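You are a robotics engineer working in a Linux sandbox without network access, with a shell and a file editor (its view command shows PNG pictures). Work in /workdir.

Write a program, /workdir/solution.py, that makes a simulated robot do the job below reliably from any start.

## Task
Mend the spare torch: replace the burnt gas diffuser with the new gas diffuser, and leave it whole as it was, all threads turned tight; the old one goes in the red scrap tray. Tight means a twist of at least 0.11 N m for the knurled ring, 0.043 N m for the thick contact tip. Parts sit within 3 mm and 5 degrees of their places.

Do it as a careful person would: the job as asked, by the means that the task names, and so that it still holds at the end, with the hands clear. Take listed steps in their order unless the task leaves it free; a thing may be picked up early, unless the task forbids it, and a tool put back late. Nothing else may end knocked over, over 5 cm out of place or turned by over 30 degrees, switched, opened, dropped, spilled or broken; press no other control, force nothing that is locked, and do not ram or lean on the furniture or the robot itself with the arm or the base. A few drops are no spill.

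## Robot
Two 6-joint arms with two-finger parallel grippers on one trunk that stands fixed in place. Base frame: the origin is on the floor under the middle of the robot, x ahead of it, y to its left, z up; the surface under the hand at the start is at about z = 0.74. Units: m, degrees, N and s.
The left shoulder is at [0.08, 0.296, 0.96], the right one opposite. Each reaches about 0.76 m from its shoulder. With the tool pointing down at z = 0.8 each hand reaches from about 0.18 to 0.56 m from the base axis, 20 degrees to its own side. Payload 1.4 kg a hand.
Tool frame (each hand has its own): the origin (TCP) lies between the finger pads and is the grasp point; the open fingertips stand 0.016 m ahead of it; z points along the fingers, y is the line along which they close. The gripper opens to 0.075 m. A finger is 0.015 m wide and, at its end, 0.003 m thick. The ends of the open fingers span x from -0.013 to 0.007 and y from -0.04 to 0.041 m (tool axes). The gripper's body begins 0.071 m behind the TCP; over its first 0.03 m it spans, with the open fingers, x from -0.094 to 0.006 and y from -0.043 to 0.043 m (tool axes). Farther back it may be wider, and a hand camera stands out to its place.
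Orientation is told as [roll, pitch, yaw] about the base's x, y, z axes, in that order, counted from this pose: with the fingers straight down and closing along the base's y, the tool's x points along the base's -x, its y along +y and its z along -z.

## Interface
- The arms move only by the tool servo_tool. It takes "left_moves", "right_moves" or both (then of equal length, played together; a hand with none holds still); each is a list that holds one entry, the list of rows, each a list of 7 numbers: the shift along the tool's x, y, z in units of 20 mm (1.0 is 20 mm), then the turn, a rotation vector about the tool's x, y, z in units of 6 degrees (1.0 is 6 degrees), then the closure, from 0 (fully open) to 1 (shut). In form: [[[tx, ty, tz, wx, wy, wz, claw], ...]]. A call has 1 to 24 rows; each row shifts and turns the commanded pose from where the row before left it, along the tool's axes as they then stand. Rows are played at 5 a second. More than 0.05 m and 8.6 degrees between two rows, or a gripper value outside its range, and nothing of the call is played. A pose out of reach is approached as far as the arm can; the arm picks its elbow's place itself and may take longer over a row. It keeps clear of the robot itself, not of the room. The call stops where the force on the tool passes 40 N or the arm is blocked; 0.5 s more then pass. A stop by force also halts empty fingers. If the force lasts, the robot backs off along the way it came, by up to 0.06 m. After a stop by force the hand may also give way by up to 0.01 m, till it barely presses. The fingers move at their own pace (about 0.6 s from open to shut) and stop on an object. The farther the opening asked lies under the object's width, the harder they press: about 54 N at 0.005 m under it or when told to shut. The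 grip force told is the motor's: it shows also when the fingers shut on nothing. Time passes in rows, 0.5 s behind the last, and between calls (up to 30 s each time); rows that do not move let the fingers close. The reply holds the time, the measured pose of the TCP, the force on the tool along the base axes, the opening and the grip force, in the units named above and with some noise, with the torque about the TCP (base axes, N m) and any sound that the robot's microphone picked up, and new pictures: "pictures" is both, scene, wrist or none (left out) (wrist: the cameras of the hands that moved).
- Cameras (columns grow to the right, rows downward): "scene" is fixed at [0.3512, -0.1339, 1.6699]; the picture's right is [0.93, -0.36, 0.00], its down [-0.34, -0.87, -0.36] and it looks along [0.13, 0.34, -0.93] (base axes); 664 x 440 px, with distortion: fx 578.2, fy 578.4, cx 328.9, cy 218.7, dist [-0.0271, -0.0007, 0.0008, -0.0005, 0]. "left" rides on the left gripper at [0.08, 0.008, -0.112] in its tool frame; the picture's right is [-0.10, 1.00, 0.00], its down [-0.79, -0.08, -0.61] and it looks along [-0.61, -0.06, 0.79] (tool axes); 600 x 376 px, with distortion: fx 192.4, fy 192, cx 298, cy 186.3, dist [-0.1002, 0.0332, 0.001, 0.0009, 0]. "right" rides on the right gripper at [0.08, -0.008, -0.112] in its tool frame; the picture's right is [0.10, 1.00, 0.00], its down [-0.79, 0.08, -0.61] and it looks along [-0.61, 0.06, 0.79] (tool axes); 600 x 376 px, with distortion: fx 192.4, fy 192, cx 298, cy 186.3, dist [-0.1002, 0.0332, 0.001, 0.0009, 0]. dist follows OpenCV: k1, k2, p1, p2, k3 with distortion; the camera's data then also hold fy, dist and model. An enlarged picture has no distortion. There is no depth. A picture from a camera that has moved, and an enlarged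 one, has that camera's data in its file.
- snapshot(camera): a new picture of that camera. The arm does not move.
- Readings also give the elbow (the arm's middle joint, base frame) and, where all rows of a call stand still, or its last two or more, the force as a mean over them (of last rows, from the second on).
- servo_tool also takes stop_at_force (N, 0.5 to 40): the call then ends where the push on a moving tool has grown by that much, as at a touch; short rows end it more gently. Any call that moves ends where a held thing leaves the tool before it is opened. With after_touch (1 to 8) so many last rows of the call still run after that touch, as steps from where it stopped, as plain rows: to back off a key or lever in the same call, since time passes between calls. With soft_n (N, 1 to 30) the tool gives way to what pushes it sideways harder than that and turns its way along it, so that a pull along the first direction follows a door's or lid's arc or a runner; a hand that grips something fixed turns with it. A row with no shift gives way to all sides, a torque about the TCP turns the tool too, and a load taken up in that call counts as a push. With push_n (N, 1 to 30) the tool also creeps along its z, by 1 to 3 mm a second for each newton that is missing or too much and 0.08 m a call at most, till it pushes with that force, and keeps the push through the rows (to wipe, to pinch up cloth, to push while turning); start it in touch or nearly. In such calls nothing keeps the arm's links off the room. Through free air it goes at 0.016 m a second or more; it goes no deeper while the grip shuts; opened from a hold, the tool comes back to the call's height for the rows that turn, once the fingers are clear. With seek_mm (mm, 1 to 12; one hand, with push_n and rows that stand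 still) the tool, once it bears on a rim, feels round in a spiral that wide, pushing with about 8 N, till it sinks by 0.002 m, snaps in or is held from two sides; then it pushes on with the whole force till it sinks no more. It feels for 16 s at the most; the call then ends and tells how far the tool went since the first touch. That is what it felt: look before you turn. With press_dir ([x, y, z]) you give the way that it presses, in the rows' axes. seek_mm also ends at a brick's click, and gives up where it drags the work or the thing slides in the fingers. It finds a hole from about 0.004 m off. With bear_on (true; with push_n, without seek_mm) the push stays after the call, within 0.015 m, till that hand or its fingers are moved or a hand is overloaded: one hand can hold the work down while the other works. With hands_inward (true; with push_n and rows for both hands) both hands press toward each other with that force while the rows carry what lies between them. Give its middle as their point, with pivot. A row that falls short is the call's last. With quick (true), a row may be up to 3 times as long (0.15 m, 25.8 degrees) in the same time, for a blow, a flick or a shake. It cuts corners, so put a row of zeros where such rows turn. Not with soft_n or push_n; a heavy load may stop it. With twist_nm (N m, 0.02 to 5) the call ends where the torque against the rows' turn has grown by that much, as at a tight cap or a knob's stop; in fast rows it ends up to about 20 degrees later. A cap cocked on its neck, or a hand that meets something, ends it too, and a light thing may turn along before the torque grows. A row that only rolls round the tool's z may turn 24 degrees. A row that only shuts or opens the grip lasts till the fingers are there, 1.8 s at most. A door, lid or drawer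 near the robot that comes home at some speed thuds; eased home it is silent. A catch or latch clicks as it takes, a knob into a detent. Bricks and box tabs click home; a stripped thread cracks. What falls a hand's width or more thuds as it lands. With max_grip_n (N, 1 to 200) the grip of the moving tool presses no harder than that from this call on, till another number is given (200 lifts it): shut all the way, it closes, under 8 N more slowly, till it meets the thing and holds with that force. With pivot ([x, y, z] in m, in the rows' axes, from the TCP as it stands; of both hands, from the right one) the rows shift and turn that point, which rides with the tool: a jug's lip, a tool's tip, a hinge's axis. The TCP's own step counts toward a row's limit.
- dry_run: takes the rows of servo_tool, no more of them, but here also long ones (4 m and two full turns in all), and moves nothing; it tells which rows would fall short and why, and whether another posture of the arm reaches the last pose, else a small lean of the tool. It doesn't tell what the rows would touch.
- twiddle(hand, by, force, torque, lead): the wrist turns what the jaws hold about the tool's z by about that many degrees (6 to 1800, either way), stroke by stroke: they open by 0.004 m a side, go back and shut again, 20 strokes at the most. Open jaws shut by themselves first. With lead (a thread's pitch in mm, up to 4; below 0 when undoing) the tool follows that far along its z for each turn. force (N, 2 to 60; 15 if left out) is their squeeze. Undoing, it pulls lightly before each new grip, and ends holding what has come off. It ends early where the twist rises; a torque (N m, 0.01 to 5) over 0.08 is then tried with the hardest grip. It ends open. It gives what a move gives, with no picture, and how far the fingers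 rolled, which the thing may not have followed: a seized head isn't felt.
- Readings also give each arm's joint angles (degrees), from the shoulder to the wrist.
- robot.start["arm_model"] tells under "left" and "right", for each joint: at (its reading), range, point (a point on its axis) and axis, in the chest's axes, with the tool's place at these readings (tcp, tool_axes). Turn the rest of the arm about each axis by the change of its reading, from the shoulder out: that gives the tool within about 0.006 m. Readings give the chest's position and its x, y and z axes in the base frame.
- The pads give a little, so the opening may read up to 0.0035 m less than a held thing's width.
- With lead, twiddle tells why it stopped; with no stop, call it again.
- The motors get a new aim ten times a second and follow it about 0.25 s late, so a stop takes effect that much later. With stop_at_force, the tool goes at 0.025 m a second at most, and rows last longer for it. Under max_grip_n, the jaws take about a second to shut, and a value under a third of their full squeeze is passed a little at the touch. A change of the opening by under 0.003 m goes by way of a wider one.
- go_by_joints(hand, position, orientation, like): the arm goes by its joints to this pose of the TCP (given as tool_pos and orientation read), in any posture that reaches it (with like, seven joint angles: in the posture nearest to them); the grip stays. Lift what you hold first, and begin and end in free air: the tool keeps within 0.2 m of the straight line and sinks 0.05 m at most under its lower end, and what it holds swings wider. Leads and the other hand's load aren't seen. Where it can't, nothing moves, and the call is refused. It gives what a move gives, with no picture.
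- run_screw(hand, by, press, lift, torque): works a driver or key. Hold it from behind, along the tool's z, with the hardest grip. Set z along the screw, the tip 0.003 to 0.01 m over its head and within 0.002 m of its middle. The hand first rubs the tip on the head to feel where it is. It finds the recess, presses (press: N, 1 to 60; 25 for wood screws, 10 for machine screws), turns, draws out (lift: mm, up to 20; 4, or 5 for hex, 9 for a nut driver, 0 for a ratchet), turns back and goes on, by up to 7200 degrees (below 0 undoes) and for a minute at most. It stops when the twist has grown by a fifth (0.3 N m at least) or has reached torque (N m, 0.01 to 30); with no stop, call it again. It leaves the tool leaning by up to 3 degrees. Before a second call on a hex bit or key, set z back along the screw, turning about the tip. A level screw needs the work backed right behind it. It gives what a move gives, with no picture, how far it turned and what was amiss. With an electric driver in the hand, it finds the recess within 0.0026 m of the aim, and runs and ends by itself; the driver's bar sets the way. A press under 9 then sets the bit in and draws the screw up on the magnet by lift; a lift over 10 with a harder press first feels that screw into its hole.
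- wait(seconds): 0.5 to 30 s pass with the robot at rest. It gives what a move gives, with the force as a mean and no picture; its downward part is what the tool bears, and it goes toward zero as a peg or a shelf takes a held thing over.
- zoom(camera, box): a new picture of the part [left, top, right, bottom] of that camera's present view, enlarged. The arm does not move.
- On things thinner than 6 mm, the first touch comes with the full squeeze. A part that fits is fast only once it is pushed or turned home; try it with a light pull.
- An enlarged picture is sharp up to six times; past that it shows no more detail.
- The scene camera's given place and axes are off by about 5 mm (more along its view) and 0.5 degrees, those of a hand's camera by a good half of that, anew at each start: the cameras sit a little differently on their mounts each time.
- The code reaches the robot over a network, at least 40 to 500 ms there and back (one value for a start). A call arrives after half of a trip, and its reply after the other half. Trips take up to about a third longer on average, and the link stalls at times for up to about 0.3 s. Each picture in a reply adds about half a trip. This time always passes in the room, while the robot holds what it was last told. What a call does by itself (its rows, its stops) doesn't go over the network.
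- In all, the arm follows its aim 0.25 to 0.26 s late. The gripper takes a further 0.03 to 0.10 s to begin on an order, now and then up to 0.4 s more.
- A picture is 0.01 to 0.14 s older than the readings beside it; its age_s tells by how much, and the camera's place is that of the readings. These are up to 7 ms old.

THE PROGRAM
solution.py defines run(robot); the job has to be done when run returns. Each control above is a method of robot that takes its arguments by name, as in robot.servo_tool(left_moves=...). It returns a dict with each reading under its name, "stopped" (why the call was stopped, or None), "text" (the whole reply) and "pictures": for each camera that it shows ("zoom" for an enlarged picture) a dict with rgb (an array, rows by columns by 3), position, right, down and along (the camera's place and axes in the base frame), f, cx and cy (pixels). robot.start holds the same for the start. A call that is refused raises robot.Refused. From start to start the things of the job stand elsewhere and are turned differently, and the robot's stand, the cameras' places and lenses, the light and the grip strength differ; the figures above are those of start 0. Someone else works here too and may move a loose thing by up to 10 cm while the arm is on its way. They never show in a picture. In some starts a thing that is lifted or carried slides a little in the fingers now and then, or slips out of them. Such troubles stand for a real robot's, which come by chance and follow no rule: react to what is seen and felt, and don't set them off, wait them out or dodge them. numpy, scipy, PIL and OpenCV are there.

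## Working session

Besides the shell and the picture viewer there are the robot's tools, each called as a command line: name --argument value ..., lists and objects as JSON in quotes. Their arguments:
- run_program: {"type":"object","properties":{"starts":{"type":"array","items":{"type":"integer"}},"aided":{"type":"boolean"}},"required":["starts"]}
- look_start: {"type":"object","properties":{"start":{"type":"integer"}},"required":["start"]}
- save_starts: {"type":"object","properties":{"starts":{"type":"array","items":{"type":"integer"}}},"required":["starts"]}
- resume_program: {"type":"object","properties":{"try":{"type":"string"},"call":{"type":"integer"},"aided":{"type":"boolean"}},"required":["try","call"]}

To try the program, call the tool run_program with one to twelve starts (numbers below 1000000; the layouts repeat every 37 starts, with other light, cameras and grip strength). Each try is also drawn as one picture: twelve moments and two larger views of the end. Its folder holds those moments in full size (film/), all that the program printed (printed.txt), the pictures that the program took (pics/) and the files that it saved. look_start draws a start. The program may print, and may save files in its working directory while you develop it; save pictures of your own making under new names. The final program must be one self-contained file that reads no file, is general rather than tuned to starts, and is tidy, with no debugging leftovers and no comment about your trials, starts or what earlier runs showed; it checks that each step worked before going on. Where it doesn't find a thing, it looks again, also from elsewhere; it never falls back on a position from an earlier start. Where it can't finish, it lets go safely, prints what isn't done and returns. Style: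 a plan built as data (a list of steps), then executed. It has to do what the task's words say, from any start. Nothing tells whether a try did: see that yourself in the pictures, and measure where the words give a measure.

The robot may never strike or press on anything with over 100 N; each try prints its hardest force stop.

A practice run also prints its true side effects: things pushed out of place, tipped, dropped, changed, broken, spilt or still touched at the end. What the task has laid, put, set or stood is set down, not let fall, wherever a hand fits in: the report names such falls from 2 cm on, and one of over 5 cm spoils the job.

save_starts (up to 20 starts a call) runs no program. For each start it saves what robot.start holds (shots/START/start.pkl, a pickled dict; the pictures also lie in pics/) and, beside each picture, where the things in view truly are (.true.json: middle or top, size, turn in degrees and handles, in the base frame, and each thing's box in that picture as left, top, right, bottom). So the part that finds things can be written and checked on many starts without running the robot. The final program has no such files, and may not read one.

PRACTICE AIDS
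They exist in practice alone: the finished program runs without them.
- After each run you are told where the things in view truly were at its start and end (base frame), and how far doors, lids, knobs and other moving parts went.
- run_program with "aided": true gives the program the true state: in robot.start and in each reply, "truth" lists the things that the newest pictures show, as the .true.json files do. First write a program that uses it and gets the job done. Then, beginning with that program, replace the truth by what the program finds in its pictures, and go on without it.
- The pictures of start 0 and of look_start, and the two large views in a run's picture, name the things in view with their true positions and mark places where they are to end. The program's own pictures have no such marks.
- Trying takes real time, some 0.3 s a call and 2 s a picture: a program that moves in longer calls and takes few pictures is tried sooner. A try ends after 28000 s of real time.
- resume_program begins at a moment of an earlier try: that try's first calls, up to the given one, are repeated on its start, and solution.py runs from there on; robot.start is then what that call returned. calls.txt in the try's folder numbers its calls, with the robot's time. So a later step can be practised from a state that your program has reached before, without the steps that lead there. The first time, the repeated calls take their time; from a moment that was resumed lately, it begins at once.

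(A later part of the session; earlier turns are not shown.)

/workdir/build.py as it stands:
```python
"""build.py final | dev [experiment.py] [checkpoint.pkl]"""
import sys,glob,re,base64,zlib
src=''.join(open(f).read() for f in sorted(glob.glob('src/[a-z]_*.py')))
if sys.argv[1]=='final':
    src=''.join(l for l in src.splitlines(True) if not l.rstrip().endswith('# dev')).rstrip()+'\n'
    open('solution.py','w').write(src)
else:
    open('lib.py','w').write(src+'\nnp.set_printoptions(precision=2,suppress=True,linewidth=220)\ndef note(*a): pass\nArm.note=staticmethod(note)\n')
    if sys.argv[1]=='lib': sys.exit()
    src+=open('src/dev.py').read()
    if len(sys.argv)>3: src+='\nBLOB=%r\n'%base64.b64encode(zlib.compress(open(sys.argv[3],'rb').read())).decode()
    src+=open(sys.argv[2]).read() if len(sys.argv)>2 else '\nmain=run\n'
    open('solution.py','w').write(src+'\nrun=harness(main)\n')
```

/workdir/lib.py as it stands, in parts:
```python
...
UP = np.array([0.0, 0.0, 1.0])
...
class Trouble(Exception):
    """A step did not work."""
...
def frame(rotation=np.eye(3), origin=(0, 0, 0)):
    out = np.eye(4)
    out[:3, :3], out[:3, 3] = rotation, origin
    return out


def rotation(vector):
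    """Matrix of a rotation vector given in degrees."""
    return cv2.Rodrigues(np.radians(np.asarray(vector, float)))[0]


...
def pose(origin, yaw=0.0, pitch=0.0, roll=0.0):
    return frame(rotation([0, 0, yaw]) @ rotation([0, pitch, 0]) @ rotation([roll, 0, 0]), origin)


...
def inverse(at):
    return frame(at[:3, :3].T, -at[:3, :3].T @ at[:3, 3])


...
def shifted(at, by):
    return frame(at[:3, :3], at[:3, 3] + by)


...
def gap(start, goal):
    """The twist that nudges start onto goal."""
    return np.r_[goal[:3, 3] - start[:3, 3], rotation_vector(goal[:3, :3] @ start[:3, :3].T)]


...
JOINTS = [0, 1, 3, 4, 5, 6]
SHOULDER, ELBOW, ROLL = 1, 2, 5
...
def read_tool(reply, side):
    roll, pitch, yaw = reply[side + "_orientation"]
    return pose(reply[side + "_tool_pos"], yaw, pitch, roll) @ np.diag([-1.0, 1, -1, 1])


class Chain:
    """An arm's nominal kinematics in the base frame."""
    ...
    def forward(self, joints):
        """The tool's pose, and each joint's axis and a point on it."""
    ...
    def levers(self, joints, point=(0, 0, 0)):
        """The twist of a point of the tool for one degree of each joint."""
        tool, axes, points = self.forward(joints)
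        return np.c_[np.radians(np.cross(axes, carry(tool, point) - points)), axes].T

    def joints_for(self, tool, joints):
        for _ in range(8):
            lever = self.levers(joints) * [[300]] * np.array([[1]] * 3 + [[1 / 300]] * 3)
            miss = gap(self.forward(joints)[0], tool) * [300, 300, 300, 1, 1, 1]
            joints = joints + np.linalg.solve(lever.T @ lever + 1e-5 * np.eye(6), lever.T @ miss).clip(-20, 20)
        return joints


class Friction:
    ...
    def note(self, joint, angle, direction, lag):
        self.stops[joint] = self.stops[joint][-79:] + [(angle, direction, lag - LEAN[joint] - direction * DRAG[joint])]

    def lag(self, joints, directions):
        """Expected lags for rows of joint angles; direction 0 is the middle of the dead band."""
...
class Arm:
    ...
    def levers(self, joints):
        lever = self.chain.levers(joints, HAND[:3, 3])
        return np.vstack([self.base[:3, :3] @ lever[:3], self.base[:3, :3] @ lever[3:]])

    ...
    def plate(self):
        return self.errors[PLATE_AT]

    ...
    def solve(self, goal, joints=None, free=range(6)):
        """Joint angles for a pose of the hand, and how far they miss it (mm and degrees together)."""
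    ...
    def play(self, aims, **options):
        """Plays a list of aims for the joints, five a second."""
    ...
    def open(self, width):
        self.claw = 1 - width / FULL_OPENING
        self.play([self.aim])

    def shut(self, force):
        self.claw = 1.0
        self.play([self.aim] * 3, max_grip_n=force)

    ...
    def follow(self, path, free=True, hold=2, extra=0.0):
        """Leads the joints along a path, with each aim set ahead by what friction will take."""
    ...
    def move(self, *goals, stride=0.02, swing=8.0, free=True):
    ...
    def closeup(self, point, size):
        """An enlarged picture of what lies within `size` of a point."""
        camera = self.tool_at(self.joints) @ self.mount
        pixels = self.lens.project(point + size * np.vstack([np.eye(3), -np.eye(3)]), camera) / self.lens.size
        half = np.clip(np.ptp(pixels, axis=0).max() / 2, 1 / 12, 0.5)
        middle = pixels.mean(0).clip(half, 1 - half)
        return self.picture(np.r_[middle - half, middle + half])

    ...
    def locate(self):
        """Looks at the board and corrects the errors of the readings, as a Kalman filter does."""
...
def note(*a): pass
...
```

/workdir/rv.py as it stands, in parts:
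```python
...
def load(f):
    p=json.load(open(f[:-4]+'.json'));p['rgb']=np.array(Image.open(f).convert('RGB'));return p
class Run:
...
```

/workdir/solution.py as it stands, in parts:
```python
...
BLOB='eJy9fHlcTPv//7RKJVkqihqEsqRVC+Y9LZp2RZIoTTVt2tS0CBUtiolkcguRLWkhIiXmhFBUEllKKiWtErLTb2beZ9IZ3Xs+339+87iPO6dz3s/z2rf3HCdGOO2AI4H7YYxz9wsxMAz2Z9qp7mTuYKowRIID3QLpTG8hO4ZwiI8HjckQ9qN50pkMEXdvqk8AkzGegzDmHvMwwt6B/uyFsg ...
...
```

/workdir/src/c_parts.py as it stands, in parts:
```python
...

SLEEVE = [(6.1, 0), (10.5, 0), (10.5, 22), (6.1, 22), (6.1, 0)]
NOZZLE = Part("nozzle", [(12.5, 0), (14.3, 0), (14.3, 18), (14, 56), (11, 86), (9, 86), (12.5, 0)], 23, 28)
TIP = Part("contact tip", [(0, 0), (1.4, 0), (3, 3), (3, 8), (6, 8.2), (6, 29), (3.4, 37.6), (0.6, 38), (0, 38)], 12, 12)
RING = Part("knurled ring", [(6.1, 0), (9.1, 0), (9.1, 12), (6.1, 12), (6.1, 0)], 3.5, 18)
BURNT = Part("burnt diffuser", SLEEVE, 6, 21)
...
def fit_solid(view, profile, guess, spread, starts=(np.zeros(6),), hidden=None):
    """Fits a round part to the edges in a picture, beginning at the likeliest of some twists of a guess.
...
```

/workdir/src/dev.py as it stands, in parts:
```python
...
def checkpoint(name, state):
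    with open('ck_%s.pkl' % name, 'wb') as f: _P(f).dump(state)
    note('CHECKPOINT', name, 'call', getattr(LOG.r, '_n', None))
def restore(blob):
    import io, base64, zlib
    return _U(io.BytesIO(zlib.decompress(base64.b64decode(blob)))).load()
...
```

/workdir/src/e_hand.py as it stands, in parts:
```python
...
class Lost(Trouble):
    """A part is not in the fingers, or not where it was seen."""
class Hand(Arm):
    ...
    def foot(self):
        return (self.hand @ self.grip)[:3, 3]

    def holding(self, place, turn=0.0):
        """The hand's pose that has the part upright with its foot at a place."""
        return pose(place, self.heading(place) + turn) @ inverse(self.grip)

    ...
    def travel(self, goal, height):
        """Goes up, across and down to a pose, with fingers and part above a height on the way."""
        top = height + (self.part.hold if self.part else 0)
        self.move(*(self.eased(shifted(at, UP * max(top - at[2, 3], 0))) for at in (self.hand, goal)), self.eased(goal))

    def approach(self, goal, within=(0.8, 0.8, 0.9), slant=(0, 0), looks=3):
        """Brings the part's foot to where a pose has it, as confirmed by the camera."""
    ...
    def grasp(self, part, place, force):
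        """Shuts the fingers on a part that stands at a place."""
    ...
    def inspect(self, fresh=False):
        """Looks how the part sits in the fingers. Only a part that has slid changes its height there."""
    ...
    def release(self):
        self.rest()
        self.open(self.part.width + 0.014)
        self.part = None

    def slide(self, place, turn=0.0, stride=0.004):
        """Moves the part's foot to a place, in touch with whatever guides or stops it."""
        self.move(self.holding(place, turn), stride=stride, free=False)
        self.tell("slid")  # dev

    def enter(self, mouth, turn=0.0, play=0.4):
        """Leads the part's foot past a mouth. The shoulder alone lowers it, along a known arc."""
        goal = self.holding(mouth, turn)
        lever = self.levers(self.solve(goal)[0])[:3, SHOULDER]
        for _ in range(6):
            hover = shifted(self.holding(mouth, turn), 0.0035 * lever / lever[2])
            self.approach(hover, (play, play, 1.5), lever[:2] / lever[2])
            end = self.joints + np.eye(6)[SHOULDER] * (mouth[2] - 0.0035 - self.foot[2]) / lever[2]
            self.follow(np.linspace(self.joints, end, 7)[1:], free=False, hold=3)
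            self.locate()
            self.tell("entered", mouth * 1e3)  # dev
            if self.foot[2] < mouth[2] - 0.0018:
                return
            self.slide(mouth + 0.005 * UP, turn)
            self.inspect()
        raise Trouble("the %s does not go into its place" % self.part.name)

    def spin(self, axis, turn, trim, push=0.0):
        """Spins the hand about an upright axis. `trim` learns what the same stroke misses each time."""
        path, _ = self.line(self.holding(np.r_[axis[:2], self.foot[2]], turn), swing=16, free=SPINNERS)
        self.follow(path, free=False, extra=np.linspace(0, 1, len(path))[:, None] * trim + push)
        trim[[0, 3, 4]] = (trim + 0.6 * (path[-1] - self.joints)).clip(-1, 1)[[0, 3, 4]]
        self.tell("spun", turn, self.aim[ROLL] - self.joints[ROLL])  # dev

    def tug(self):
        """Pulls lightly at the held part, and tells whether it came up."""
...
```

View /workdir/tmp/m.png

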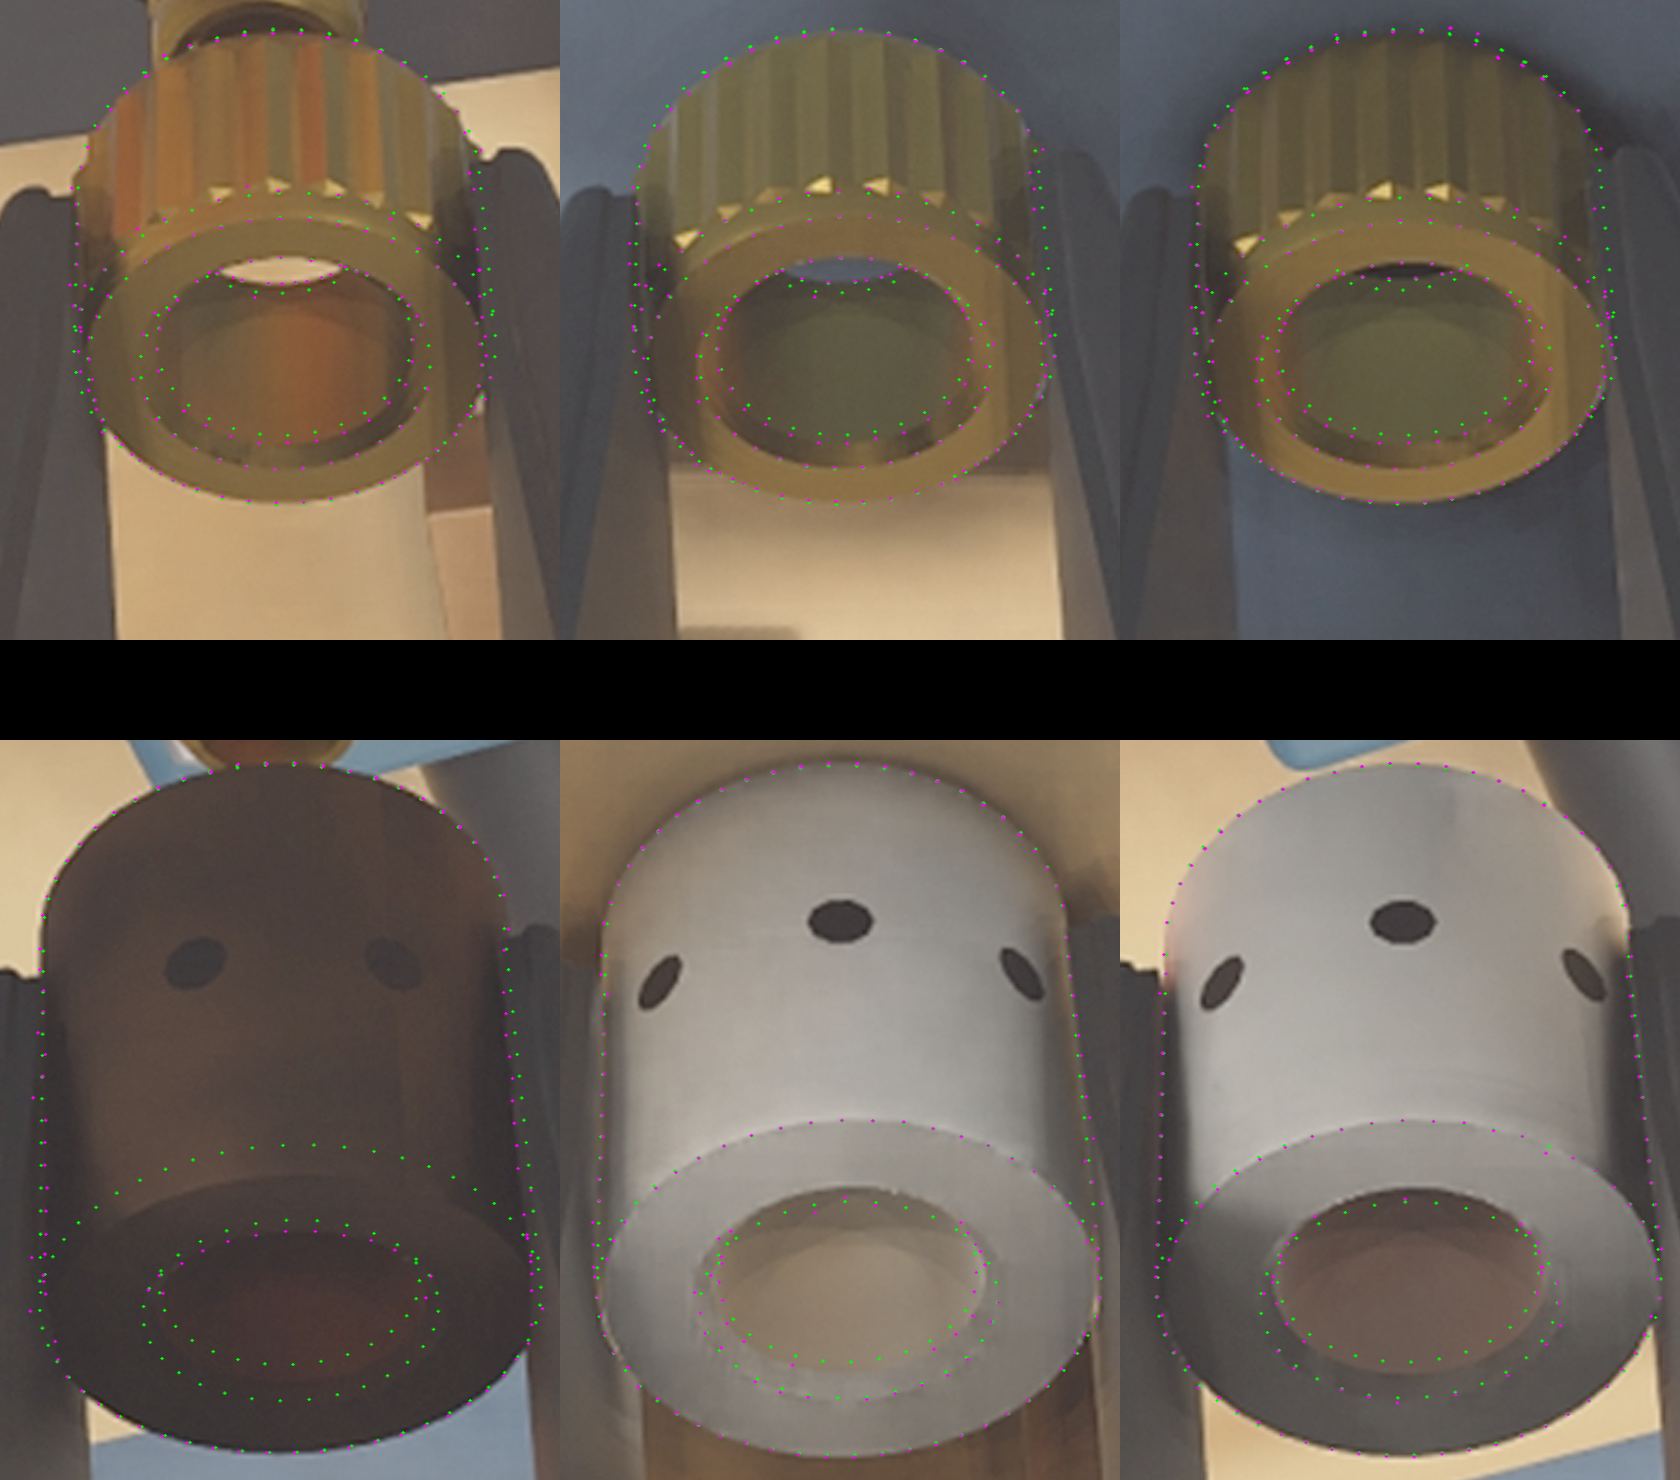

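```bash
cd /workdir && cat > tmp/s1.py <<'E'
import sys;sys.path.insert(0,'.')
from rv import *
R=Run('010')
a,b=int(sys.argv[1]),int(sys.argv[2])
for i in range(a,b):
    n,k,r=R.log[i]
    if n=='servo_tool': print(i,len(k['left_moves'][0]),np.array(r['left_joint angles'])[JOINTS],np.array(r['left_tool_pos'])*1e3)
    else: print(i,n)
E
python3 tmp/s1.py 211 237; grep locate runs/010_start0/dbg.txt | sed -n '48,66p'
```

```text
211 6 [14.8 32.4 86.7 50.4 90.4 -1.7] [452.4 198.8 872.3]
212 zoom
213 zoom
214 5 [14.8 31.4 88.5 47.9 90.4 -1.7] [455.1 198.2 871.4]
215 9 [14.9 32.  88.5 48.3 90.4 -1.7] [452.2 198.5 866.8]
216 9 [14.8 32.  88.5 48.5 90.9 -1.7] [451.9 200.4 867.3]
217 9 [14.8 32.3 88.5 48.4 90.2 -1.7] [451.5 198.5 865.5]
218 9 [14.8 32.2 88.4 48.2 90.6 -1.7] [452.5 199.4 865.6]
219 9 [14.8 31.9 88.4 48.1 90.5 -1.6] [453.5 198.8 867.8]
220 9 [14.8 32.3 88.4 49.  90.5 -1.3] [449.4 200.  865.5]
221 9 [14.8 32.4 88.3 48.3 90.6 -1.2] [452.1 199.3 864.7]
222 zoom
223 9 [14.8 32.1 88.3 48.9 90.5 -1.2] [450.7 199.4 867.4]
224 9 [14.8 32.4 88.3 48.5 90.3 -1.2] [451.7 198.5 865.4]
225 9 [14.8 32.2 88.3 48.6 90.5 -1.4] [452.1 199.2 866.6]
226 zoom
227 9 [14.8 32.2 88.2 48.7 90.2 -1.3] [451.4 198.1 866.7]
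228 9 [14.9 32.1 88.1 48.8 90.6 -1.3] [451.6 198.7 867.8]
229 9 [14.9 31.8 88.8 47.8 90.4 -1.6] [452.4 198.1 866.7]
230 9 [14.8 31.7 88.7 48.3 90.8 -1.5] [451.6 199.9 867.7]
231 9 [14.8 31.7 88.7 48.  90.3 -1.5] [452.6 198.7 867.9]
232 9 [14.8 32.4 88.7 48.  90.5 -0.9] [451.4 198.8 863.1]
233 9 [14.8 31.6 88.6 48.6 90.5 -0.9] [451.  199.2 869.3]
234 9 [14.8 32.2 88.7 48.1 90.3 -0.9] [451.7 198.1 865.1]
235 zoom
236 9 [14.9 32.7 88.7 48.1 90.4 -0.9] [451.  198.3 861.8]
#210 p74 682s locate 246 [-0.07 -0.03 0.03 0. 0.03 -0.03 -0. 0. -0. ] [-0.35 0.68 -0.02]
#213 p76 684s locate 245 [-0.14 -0.23 0.02 0.01 0.03 -0.12 -0. 0.01 -0. ] [-0.35 0.69 -0.02]
#222 p77 704s locate 228 [0.04 -0.13 0.12 -0.06 -0.03 0.01 -0. 0. -0. ] [-0.36 0.69 -0.02]
#226 p78 712s locate 238 [-0.05 0.02 -0.03 0.04 0.02 -0.01 -0. 0. -0. ] [-0.36 0.7 -0.02]
#235 p79 732s locate 237 [-0.01 0.22 0.05 0.04 0.01 0. -0. 0. -0. ] [-0.36 0.7 -0.03]
#237 p80 735s locate 238 [0. 0.22 -0. 0.01 0.02 0.07 -0. 0. -0. ] [-0.36 0.7 -0.03]
#240 p82 737s locate 235 [0.05 0.01 0.04 -0.04 -0.02 0.01 -0. 0. -0. ] [-0.36 0.7 -0.03]
#249 p83 758s locate 226 [-0.09 -0.42 -0.03 -0.01 0.01 -0.19 -0. 0.01 -0. ] [-0.36 0.71 -0.03]
#253 p84 766s locate 230 [-0.07 0.11 -0.05 0.01 0.04 0.07 -0. 0. -0. ] [-0.36 0.71 -0.03]
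#256 p85 771s locate 228 [0.03 0.31 0.1 0.03 0. 0.06 -0. 0. -0. ] [-0.36 0.72 -0.03]
#258 p86 773s locate 223 [0.02 -0.08 0.04 -0.03 -0.01 -0. -0. 0. -0. ] [-0.36 0.72 -0.03]
#260 p87 777s locate 205 [-0.21 0.21 0.27 -0.01 0.08 0.02 -0. 0. 0. ] [-0.36 0.72 -0.03]
#264 p89 779s locate 205 [-0.01 -0.07 0. 0.02 -0. -0.04 -0. 0.01 -0. ] [-0.36 0.72 -0.03]
```

```bash
cd /workdir && cat > tmp/s2.py <<'E'
import sys;sys.path.insert(0,'.')
from rv import *
R=Run('010')
st=pickle.load(open('shots/0/start.pkl','rb'));C=Chain(st,'left')
a,b=int(sys.argv[1]),int(sys.argv[2])
p=0;aim=None
for i in range(1,b):
    n,k,r=R.log[i]
    if n=='zoom': p+=1;aim=R.meta[p][1]['aim'];continue
    if i<a-30: continue
    at=C.forward(aim)[0];seq=[]
    for row in k['left_moves'][0]:
        at=at@frame(rotation(np.array(row[3:6])*6),np.array(row[:3])*.02);aim=C.joints_for(at,aim);seq.append(aim)
    read=np.array(r['left_joint angles'])[JOINTS];sc=np.array([1e4]*3+[30]*3);L=C.levers(read)*sc[:,None]
    read=read+np.linalg.solve(L.T@L+900*np.eye(6),L.T@(gap(C.forward(read)[0],read_tool(r,'left'))*sc))
    if i>=a: print(i,len(seq),' | '.join('q %.2f back %+.2f lag %+.2f'%(read[j],seq[0][j]-last[j],aim[j]-read[j]) for j in(1,2,3,4)))
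    last=read
E
python3 tmp/s2.py 173 190;python3 tmp/s2.py 213 259
```

```text
173 8 q 31.06 back +2.12 lag +1.92 | q 88.88 back +1.17 lag +0.70 | q 48.41 back -2.25 lag -1.81 | q 90.70 back +0.22 lag +0.12
175 9 q 31.78 back -0.11 lag +1.81 | q 88.89 back -0.31 lag -0.32 | q 48.10 back +2.61 lag -1.93 | q 90.64 back +0.06 lag +0.11
176 9 q 31.65 back -0.13 lag -0.00 | q 88.81 back -0.27 lag -0.19 | q 47.82 back +2.60 lag -1.78 | q 90.65 back +0.06 lag +0.06
177 9 q 31.87 back -2.60 lag +1.74 | q 88.90 back -0.28 lag -0.37 | q 48.11 back -3.28 lag +0.94 | q 90.61 back +0.07 lag +0.11
178 9 q 31.79 back -2.80 lag +1.76 | q 88.90 back -0.27 lag -0.27 | q 47.79 back +2.47 lag -1.72 | q 90.70 back +0.06 lag -0.03
179 9 q 31.71 back -0.13 lag -0.05 | q 88.83 back -0.28 lag -0.20 | q 48.12 back -3.24 lag +0.82 | q 90.91 back -1.68 lag +0.97
180 9 q 31.72 back -0.03 lag -0.03 | q 88.82 back -0.28 lag -0.27 | q 47.82 back +2.42 lag -1.64 | q 90.80 back -0.05 lag +0.06
181 9 q 31.71 back -0.03 lag -0.02 | q 88.82 back -0.28 lag -0.28 | q 48.23 back -3.21 lag +0.74 | q 90.76 back +0.08 lag +0.11
182 9 q 31.68 back -0.03 lag +0.00 | q 88.85 back -0.28 lag -0.30 | q 47.81 back +2.36 lag -1.59 | q 90.80 back +0.07 lag +0.04
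184 9 q 31.68 back -0.03 lag -0.03 | q 88.84 back -0.28 lag -0.27 | q 48.31 back -3.17 lag +0.59 | q 90.72 back +0.08 lag +0.16
185 9 q 31.67 back -0.03 lag -0.02 | q 88.80 back -0.28 lag -0.24 | q 48.01 back +2.29 lag -1.75 | q 90.48 back +1.82 lag -0.82
186 9 q 31.66 back -0.03 lag -0.01 | q 88.81 back -0.28 lag -0.29 | q 48.02 back -0.43 lag -0.43 | q 91.13 back -1.57 lag +0.80
188 9 q 31.64 back -0.03 lag -0.01 | q 88.78 back -0.28 lag -0.25 | q 48.03 back -0.47 lag -0.48 | q 90.62 back +1.66 lag -0.72
214 5 q 31.36 back -2.25 lag -1.65 | q 88.48 back +1.94 lag +1.13 | q 47.88 back -3.56 lag -1.70 | q 90.42 back +0.07 lag +0.05
215 9 q 32.01 back -2.35 lag +1.76 | q 88.50 back -0.19 lag -0.21 | q 48.28 back -3.12 lag +0.75 | q 90.44 back +0.08 lag +0.06
216 9 q 31.96 back -0.08 lag -0.03 | q 88.48 back -0.15 lag -0.13 | q 48.51 back -3.24 lag +0.50 | q 90.89 back -1.68 lag +0.75
217 9 q 32.24 back -2.51 lag +1.53 | q 88.47 back -0.15 lag -0.14 | q 48.40 back +2.14 lag -1.82 | q 90.19 back +1.65 lag -0.70
218 9 q 32.22 back -2.78 lag +1.54 | q 88.46 back -0.15 lag -0.14 | q 48.22 back +2.23 lag -1.67 | q 90.64 back -1.57 lag +0.76
219 9 q 31.91 back -2.76 lag +1.82 | q 88.43 back -0.15 lag -0.13 | q 48.13 back -3.15 lag +0.90 | q 90.49 back -0.07 lag +0.08
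220 9 q 32.27 back -2.58 lag +1.49 | q 88.41 back -0.15 lag -0.13 | q 49.02 back -3.25 lag +0.10 | q 90.50 back +0.03 lag +0.03
221 9 q 32.41 back -2.78 lag +1.36 | q 88.37 back -0.16 lag -0.12 | q 48.34 back +1.96 lag -1.72 | q 90.60 back +0.04 lag -0.06
223 9 q 32.05 back -2.88 lag +1.73 | q 88.30 back -0.16 lag -0.09 | q 48.89 back -3.14 lag +0.21 | q 90.54 back +1.76 lag -0.92
224 9 q 32.36 back -2.59 lag +1.47 | q 88.30 back -0.16 lag -0.15 | q 48.52 back +1.90 lag -1.77 | q 90.34 back +1.88 lag -0.72
225 9 q 32.19 back -2.80 lag +1.62 | q 88.27 back -0.16 lag -0.13 | q 48.59 back -0.57 lag -0.64 | q 90.48 back +0.14 lag +0.00
227 9 q 32.19 back -2.64 lag +1.62 | q 88.23 back -0.16 lag -0.12 | q 48.70 back +1.98 lag -1.94 | q 90.18 back +1.76 lag -0.73
228 9 q 32.09 back -0.15 lag -0.05 | q 88.14 back -0.16 lag -0.07 | q 48.84 back +2.02 lag -2.08 | q 90.58 back -1.57 lag +0.84
229 9 q 31.81 back -3.20 lag +1.54 | q 88.84 back -0.16 lag +1.10 | q 47.83 back -0.64 lag -1.85 | q 90.40 back -0.07 lag +0.12
230 9 q 31.73 back -0.14 lag -0.06 | q 88.73 back -0.14 lag -0.03 | q 48.31 back -3.15 lag +0.35 | q 90.80 back -1.70 lag +0.69
231 9 q 31.71 back -0.04 lag -0.02 | q 88.72 back -0.11 lag -0.11 | q 48.03 back +1.96 lag -1.76 | q 90.31 back +1.63 lag -0.81
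232 9 q 32.42 back -2.50 lag +1.12 | q 88.73 back -0.11 lag -0.11 | q 48.02 back -0.57 lag -0.56 | q 90.47 back +0.14 lag -0.03
233 9 q 31.58 back -0.17 lag -1.67 | q 88.61 back -0.11 lag +0.01 | q 48.61 back -3.21 lag +0.08 | q 90.52 back +0.02 lag -0.02
234 9 q 32.16 back -2.34 lag +1.42 | q 88.68 back -0.12 lag -0.19 | q 48.08 back +1.87 lag -1.70 | q 90.32 back +1.74 lag -0.76
236 9 q 32.66 back +1.74 lag +1.86 | q 88.66 back -0.11 lag -0.10 | q 48.08 back -0.60 lag -0.60 | q 90.43 back +0.13 lag +0.02
238 6 q 31.18 back -2.24 lag -1.79 | q 88.72 back +1.08 lag +1.53 | q 48.15 back -1.85 lag -2.12 | q 90.80 back +0.06 lag +0.72
241 9 q 30.66 back +0.09 lag -1.80 | q 90.04 back -0.14 lag +1.40 | q 46.43 back -0.61 lag -1.95 | q 90.31 back +1.63 lag -0.77
242 9 q 31.07 back -2.38 lag +1.67 | q 90.37 back -0.01 lag -0.34 | q 46.61 back -3.21 lag +0.64 | q 90.11 back +1.86 lag -0.85
243 9 q 31.05 back -2.81 lag +1.50 | q 90.32 back +0.04 lag +0.09 | q 46.54 back +2.03 lag -2.06 | q 89.92 back +1.88 lag -0.79
244 9 q 31.27 back -2.75 lag +1.27 | q 90.32 back +0.02 lag +0.02 | q 46.28 back +2.13 lag -1.84 | q 90.09 back +0.14 lag -0.03
245 9 q 30.81 back -3.15 lag +1.68 | q 90.30 back +0.02 lag +0.03 | q 46.29 back -0.54 lag -0.56 | q 90.02 back +0.03 lag +0.11
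246 9 q 30.69 back -2.59 lag +1.82 | q 90.29 back +0.02 lag +0.03 | q 46.30 back -0.58 lag -0.59 | q 90.05 back +0.02 lag -0.02
247 9 q 31.26 back -2.58 lag +1.30 | q 90.29 back +0.02 lag +0.03 | q 46.29 back -0.58 lag -0.57 | q 90.09 back +0.03 lag -0.01
248 9 q 30.91 back -3.11 lag +1.61 | q 90.28 back +0.02 lag +0.03 | q 46.69 back -3.33 lag +0.33 | q 89.78 back +1.76 lag -0.84
250 9 q 30.87 back -0.16 lag -0.12 | q 90.19 back +0.02 lag +0.12 | q 46.32 back +1.98 lag -1.84 | q 89.91 back +0.14 lag +0.01
251 9 q 30.83 back -0.06 lag -0.01 | q 90.18 back +0.02 lag +0.03 | q 46.70 back -3.30 lag +0.29 | q 90.42 back -1.74 lag +0.68
252 9 q 30.80 back -0.06 lag -0.04 | q 90.15 back +0.02 lag +0.04 | q 46.44 back +1.95 lag -1.85 | q 90.32 back -0.10 lag -0.00
254 9 q 30.81 back -0.06 lag -0.07 | q 90.10 back +0.02 lag +0.07 | q 46.49 back -0.65 lag -0.70 | q 90.18 back +1.73 lag -0.90
255 9 q 30.81 back -2.48 lag +1.79 | q 90.13 back +0.02 lag -0.01 | q 46.43 back -0.68 lag -0.63 | q 90.30 back +0.11 lag -0.00
257 9 q 32.02 back +1.85 lag +1.61 | q 90.20 back +0.02 lag -0.05 | q 46.31 back -0.68 lag -0.56 | q 90.27 back -0.01 lag +0.01
```

```bash
cd /workdir && python3 - <<'E'
s=open('src/c_parts.py').read()
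s=s.replace("SLEEVE = [(6.1, 0), (10.5, 0), (10.5, 22), (6.1, 22), (6.1, 0)]","SLEEVE = [(6.1, 0), (10.1, 0), (10.35, 0.4), (10.35, 21.7), (6.1, 22), (5.4, 21.2), (5.4, 1.4), (6.1, 0)]")
s=s.replace("[(6.1, 0), (9.1, 0), (9.1, 12), (6.1, 12), (6.1, 0)]","[(5.8, 0), (8.5, 0), (8.9, 0.6), (8.9, 11), (8.3, 12), (6.1, 12), (5.4, 11.1),\n                             (5.4, 1.4), (5.8, 0)]")
open('src/c_parts.py','w').write(s)
s=open('src/e_hand.py').read()
a=s.index("    def enter(");b=s.index("    def spin(")
s=s[:a]+'''    def wiggle(self):
        """Rocks the soft wrist, so that a part that bears on a chamfer slides off it."""
        turns = np.radians(np.arange(0, 900, 45))
        sway = np.outer(3.0 * np.sin(turns), np.eye(6)[3]) + np.outer(2.0 * np.cos(turns), np.eye(6)[4])
        self.play([*(self.aim + sway), *[self.aim] * 2])
        self.tell("wiggled")  # dev

    def enter(self, mouth, turn=0.0, play=0.7):
        """Leads the part's foot past a mouth. The shoulder alone lowers it, along a known arc."""
        lever = self.levers(self.solve(self.holding(mouth, turn))[0])[:3, SHOULDER]
        for _ in range(6):
            hover = shifted(self.holding(mouth, turn), 0.004 * lever / lever[2])
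            self.approach(hover, (play, play, 2.0), lever[:2] / lever[2])
            end = self.joints + np.eye(6)[SHOULDER] * (mouth[2] - 0.007 - self.foot[2]) / lever[2]
            self.follow(np.linspace(self.joints, end, 8)[1:], free=False, hold=3)
            self.tell("entered", mouth * 1e3)  # dev
            if self.foot[2] > mouth[2] - 0.003:
                self.wiggle()
            self.locate()
            if self.foot[2] < mouth[2] - 0.003:
                return
            self.slide(mouth + 0.005 * UP, turn)
            self.inspect()
        raise Trouble("the %s does not go into its place" % self.part.name)

    def spot(self, part, place, reach=0.005):
        """Where a standing part is, looked for near a place."""
        view = self.closeup(place + UP * part.height / 2, part.height / 2 + 0.012 + reach)
        steps = np.arange(-reach, reach + 1e-6, 0.0006)
        at, share = fit_solid(view, part.profile, frame(origin=place), np.diag([reach, reach, 1e-4, 0.1, 0.1, 0.01]) ** 2,
                              [np.array([x, y, 0, 0, 0, 0]) for x in steps for y in steps])
        self.note("spot", part.name, place * 1e3, at[:3, 3] * 1e3, share)  # dev
        if share < 0.35:
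            raise Lost("the %s does not stand where it stood" % part.name)
        return at[:3, 3]

'''+s[b:]
open('src/e_hand.py','w').write(s)
E
cat > e9.py <<'E'
def fetch(arm,part,P,lean,force):
    arm.grip=inverse(pose([0,0,part.hold],0,-lean))
    arm.travel(arm.holding(P+(part.height-part.hold+.012)*UP),.135);arm.open(part.width+.016);arm.locate();P=arm.spot(part,P)
    arm.move(arm.holding(P+.003*UP),stride=.008);arm.approach(arm.holding(P));P=arm.spot(part,P,.002);arm.grasp(part,P,force);arm.inspect()
def screw(arm,part,S,force,n):
    trims=np.zeros((2,6))
    for k in range(n):
        if k: arm.open(part.width+.014);arm.spin(S,100,trims[1]);arm.shut(force)
        push=np.eye(6)[1]*(np.diff(arm.friction.lag([arm.joints]*2,[[0]*6,[1]*6]),axis=0)[0,1]+.6)*(k==0)
        arm.spin(S,-100,trims[0],push);lag=arm.aim[5]-arm.joints[5]
        arm.locate();arm.closeup(arm.foot+part.height/2*UP,.03)
        if k==0: arm.tug()
        if lag>2.3: break
    note('strokes',k+1)
def main(robot):
    arm=restore(BLOB)
    fetch(arm,RING,np.array([-.0922,.1517,-.0085]),0,20)
    S=np.r_[arm.plate[:2],.0918]
    arm.travel(arm.holding(S+.02*UP,100),.11);arm.locate();arm.inspect();arm.move(arm.holding(S+.007*UP,100),stride=.008)
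    arm.enter(S,100);arm.slide(S-.017*UP,100);arm.locate();arm.tell('down');arm.inspect()
    checkpoint('ringdown',arm)
    screw(arm,RING,S,12,9)
    arm.open(.032);checkpoint('ringon',arm)
    fetch(arm,TIP,np.array([-.0165,.136,.0048]),0,20)
    arm.slide(arm.foot+.02*UP)
    arm.travel(arm.holding(S+.02*UP,100),.11);arm.locate();arm.inspect();arm.move(arm.holding(S+.007*UP,100),stride=.008)
    arm.enter(S,100);arm.slide(S-.009*UP,100);arm.locate();arm.tell('down');arm.inspect()
    checkpoint('tipdown',arm)
    screw(arm,TIP,S,12,10)
    arm.open(.032);checkpoint('tipon',arm)
    fetch(arm,NOZZLE,np.array([-.023,.268,.0008]),8,40)
    arm.travel(arm.holding(S+.045*UP),.135);arm.locate();arm.inspect()
    arm.approach(arm.holding(S+.04*UP),(2,2,3));arm.slide(S+.002*UP,stride=.006)
    arm.enter(S-.004*UP,play=1.5);arm.enter(S-.016*UP,play=1);arm.slide(S-.033*UP);arm.enter(S-.038*UP)
    checkpoint('nozdown',arm)
    for d in(.055,.06,.065,.07,.075,.08,.085,.09): arm.slide(S-d*UP)
    arm.locate();arm.inspect();arm.release();arm.locate();arm.closeup(S-.05*UP,.025)
    checkpoint('nozon',arm)
E
python3 build.py dev e9.py runs/010_start0/ck_newon.pkl
```

```text
(no output)
```

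resume_program --try "010_start0" --call 458 --aided true

```text
start 0: the program ran to its end; ended at 922 s after 78 calls; force stops 0; side effects: none; picture: runs/011_start0/film.png
truly, at the start (base frame, m): new gas diffuser middle [0.417, 0.049, 0.761], turned 120.0 degrees; thick contact tip middle [0.452, 0.2, 0.852], turned -90.0 degrees; copper nozzle middle [0.452, 0.2, 0.831], turned -90.0 degrees; scrap top [0.52, 0.057, 0.754], turned 3.0 degrees; spare torch neck middle [0.505, 0.2, 0.795], turned -90.0 degrees; torch parts board middle [0.52, 0.2, 0.751], turned -90.0 degrees; red scrap tray middle [0.52, 0.057, 0.762], turned 3.0 degrees
truly, at the end (base frame, m): new gas diffuser middle [0.452, 0.2, 0.814], turned 70.0 degrees; knurled ring middle [0.452, 0.2, 0.831], turned 31.0 degrees; thick contact tip middle [0.436, 0.336, 0.773], turned -14.0 degrees; copper nozzle middle [0.429, 0.468, 0.793], turned -51.0 degrees; burnt gas diffuser middle [0.519, 0.057, 0.765], turned -103.0 degrees; scrap top [0.52, 0.057, 0.754], turned 3.0 degrees; spare torch neck middle [0.504, 0.2, 0.795], turned -90.0 degrees; torch parts board middle [0.52, 0.2, 0.751], turned -90.0 degrees; red scrap tray middle [0.52, 0.057, 0.762], turned 3.0 degrees; torch leaflet middle [0.792, 0.152, 0.873], turned -84.0 degrees
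EXC ^^^^^^^^^^^^^^^^^^^^^^^^^^^^^^^^^^^^^^^^^^^^^^^^^
  File "solution.py", line 541, in play
    raise Trouble("the move was stopped: %s" % reply["stopped"])
<run_path>.Trouble: the move was stopped: stopped in row 8 (left hand): the held thing left the tool; the commanded pose is now the measured one
```

```bash
cd /workdir && grep -v locate runs/011_start0/dbg.txt | cut -c1-220; tail -1 runs/011_start0/calls.txt
```

```text
#5 p2 788s spot knurled ring [-92.2 151.7 -8.5] [-91.38 152.5 -8.48] 0.624
#15 p4 807s approached [-90.7 151.9 -4.9 9.3 0.1 -0.1] foot [-90.69 151.9 -8.4 ] [-0. -0.1 -0.3] 0 34 0
#16 p5 807s spot knurled ring [-91.38 152.5 -8.48] [-91.2 152.39 -8.45] 0.599
#19 p6 811s grasped [-90.8 151.5 -4.8 9.3 0.1 -0. ] foot [-91.2 152.39 -8.45] [-0.2 -0. -0. ] -0.02 16.9 16.2
#20 p7 811s inspect knurled ring [-0.3 0.9 -3.6 -0. -0.1 0. ] [-0.3 0.1 -3.6 0. -1.7 -0.1] 0.843 [-0.8 0.1 -3.2 0. -1.7 -0.1] 0.856
#23 p9 818s inspect knurled ring [-0.3 0.1 -3.6 0. -1.7 -0.1] [-0.4 0.1 -3.6 0. -1.8 -0.1] 0.838 [-0.9 0.1 -3.1 0. -1.8 -0.1] 0.807
#34 p11 840s approached [1.5 1.4 99.9 85. 1.5 0.1] foot [1.38 0.96 96.25] [-1.3 0.4 0.1] 0.02 16.9 16.1
#35 p11 843s entered [-0.36 0.72 91.8 ] [-1.4 1.5 90.3 84.9 1.4 1.6] foot [-1.67 1.09 86.67] [-2.1 0.4 0.4] 0.01 16.9 16.1
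#37 p12 846s slid [0.1 0.8 83.1 85. 1.7 0.1] foot [-0.03 0.34 79.51] [3.5 -0.9 0.6] -0.04 16.9 16.3
#38 p13 846s down [-0.5 1. 83.1 84.9 1.7 0.2] foot [-0.63 0.53 79.5 ] [3.5 -0.9 0.6] -0.04 16.9 16.3
#39 p14 846s inspect knurled ring [-0.4 0.1 -3.6 0. -1.8 -0.1] [-0.3 0. -3.6 0. -3.1 -0.1] 0.769 [-0.5 0.1 -3.3 0. -3.2 -0.2] 0.779
#39 p14 846s CHECKPOINT ringdown call 40
#40 p14 850s spun -100 1.65 [-1.4 0.9 81.9 -116.3 2.6 -0.7] foot [-1.18 1.26 78.29] [-0.4 2.5 1.8] -0.05 16.9 16.4
#43 p16 852s tug 0.788 [-0.7 2.2 82.7 -116.2 2.7 -0.7] foot [-0.58 2.58 79.14] [-0.6 0.2 -9.3] 0.02 16.9 16
#46 p16 858s spun 100 -1.08 [0.5 1.8 82.1 87.3 3.1 0.5] foot [0.4 1.3 78.47] [-1.4 -1.2 0.2] 0.06 32 0.2
#48 p16 864s spun -100 1.61 [-0.8 0. 82. -116.4 2.6 -0.7] foot [-0.67 0.4 78.4 ] [0.4 1.4 -1.2] -0.07 16.4 11.4
#52 p18 870s spun 100 -1.22 [1. 1.6 82.5 87.3 3. 0.4] foot [0.97 1.15 78.9 ] [0.3 -0.9 -1. ] 0.06 32 0.1
#54 p18 876s spun -100 1.66 [-0.6 -0.4 82.7 -116.6 3. -0.7] foot [-0.41 -0.02 79.12] [0.1 1.2 0.1] -0.03 16.1 8.3
#58 p20 882s spun 100 -1.2 [-0.9 1. 82.9 87.2 2.9 0.8] foot [-0.98 0.54 79.28] [-1. -0.7 -0.4] 0.04 32.4 0.2
#60 p20 888s spun -100 1.75 [-0.6 0.3 82.9 -116.6 3. -0.8] foot [-0.38 0.76 79.34] [0.6 1. -2.3] -0.06 17.2 13.1
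#64 p22 893s spun 100 -0.682 [1.3 1.6 83.2 86.8 3. 0.3] foot [1.2 1.15 79.64] [0.1 0. -0.4] 0.04 32 0.1
#66 p22 900s spun -100 1.59 [-0.7 -0.5 83.3 -116.6 3. -0.8] foot [-0.55 -0.07 79.71] [1.3 0.6 -0.5] -0.08 16.2 10.3
#70 p24 905s spun 100 -0.998 [1.1 2.6 83.5 87.2 2.8 0.4] foot [1.06 2.11 79.9 ] [-0.7 -0.4 -0.6] 0.04 32.4 0.2
#72 p24 912s spun -100 1.74 [-2.4 -2.9 83.5 -116.8 2.3 -0.8] foot [-2.22 -2.49 79.94] [1. 0. 0.3] -0.1 16.6 9.5
#76 p26 917s spun 100 -0.892 [1. 0.5 84. 86.8 2.9 0.4] foot [0.95 0.01 80.42] [-0.6 -1.1 -0.1] 0.02 31.7 0
#78 p26 922s !! servo_tool stopped in row 8 (left hand): the held thing left the tool; the commanded pose is now the measured one ['stopped in row 8 (left hand): the held thing left the tool; the commanded pose is now th
#78 p26 922s Traceback (most recent call last): File "solution.py", line 880, in run try: main(LOG) ~~~~^^^^^ File "solution.py", line 908, in main screw(arm,RING,S,12,9) ~~~~~^^^^^^^^^^^^^^^^^ File "solution.py", line 8
#78 p26 922s cpu 2.72
536 921.9 s servo_tool
```

```bash
cd /workdir && cat > tr.py <<'E'
import sys,pickle,glob
log=pickle.load(open(glob.glob('runs/%s*'%sys.argv[1])[0]+'/log.pkl','rb'));last={}
for i,(n,k,r) in enumerate(log):
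    for t in r.get('truth') or []:
        if any(a in t['name'] for a in sys.argv[2:]):
            v=(t.get('centre'),t['yaw'],t.get('tilt'))
            if last.get(t['name'])!=v: print(i,t['name'],*v)
            last[t['name']]=v
E
python3 tr.py 011 ring; python3 tr.py 010 ring | head -12; python3 rv.py 011 4 .8 14 16 18 20 22 24 26
```

```text
0 knurled ring [0.361, 0.352, 0.746] -37.0 0
18 knurled ring [0.362, 0.351, 0.746] -37.0 0
21 knurled ring [0.454, 0.199, 0.868] 40.0 2
24 knurled ring [0.453, 0.2, 0.855] 39.0 2
26 knurled ring [0.453, 0.2, 0.851] 39.0 2
27 knurled ring [0.452, 0.199, 0.851] 39.0 2
28 knurled ring [0.454, 0.2, 0.851] 39.0 1
29 knurled ring [0.453, 0.199, 0.851] 39.0 2
30 knurled ring [0.453, 0.199, 0.848] 39.0 2
31 knurled ring [0.453, 0.2, 0.848] 39.0 2
32 knurled ring [0.453, 0.2, 0.847] 39.0 2
33 knurled ring [0.454, 0.2, 0.851] 39.0 1
35 knurled ring [0.451, 0.201, 0.841] 39.0 2
37 knurled ring [0.452, 0.2, 0.834] 38.0 0
40 knurled ring [0.452, 0.2, 0.833] -163.0 0
46 knurled ring [0.452, 0.2, 0.833] -162.0 0
48 knurled ring [0.452, 0.2, 0.833] -4.0 0
52 knurled ring [0.452, 0.2, 0.833] 1.0 0
54 knurled ring [0.452, 0.2, 0.832] 175.0 0
58 knurled ring [0.452, 0.2, 0.832] 176.0 0
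60 knurled ring [0.452, 0.2, 0.832] -26.0 0
66 knurled ring [0.452, 0.2, 0.831] 132.0 0
72 knurled ring [0.452, 0.2, 0.831] 33.0 0
78 knurled ring [0.452, 0.2, 0.831] 31.0 0
0 knurled ring [0.452, 0.2, 0.831] -90.0 0
59 knurled ring [0.452, 0.2, 0.831] -89.0 0
60 knurled ring [0.452, 0.2, 0.831] -87.0 0
61 knurled ring [0.452, 0.2, 0.831] -84.0 0
62 knurled ring [0.452, 0.2, 0.831] -82.0 0
63 knurled ring [0.452, 0.2, 0.831] 110.0 0
69 knurled ring [0.452, 0.2, 0.831] 109.0 0
71 knurled ring [0.452, 0.2, 0.832] -48.0 0
77 knurled ring [0.452, 0.2, 0.832] -49.0 0
79 knurled ring [0.452, 0.2, 0.833] 154.0 0
87 knurled ring [0.452, 0.2, 0.833] -4.0 0
95 knurled ring [0.452, 0.2, 0.834] -161.0 0
```

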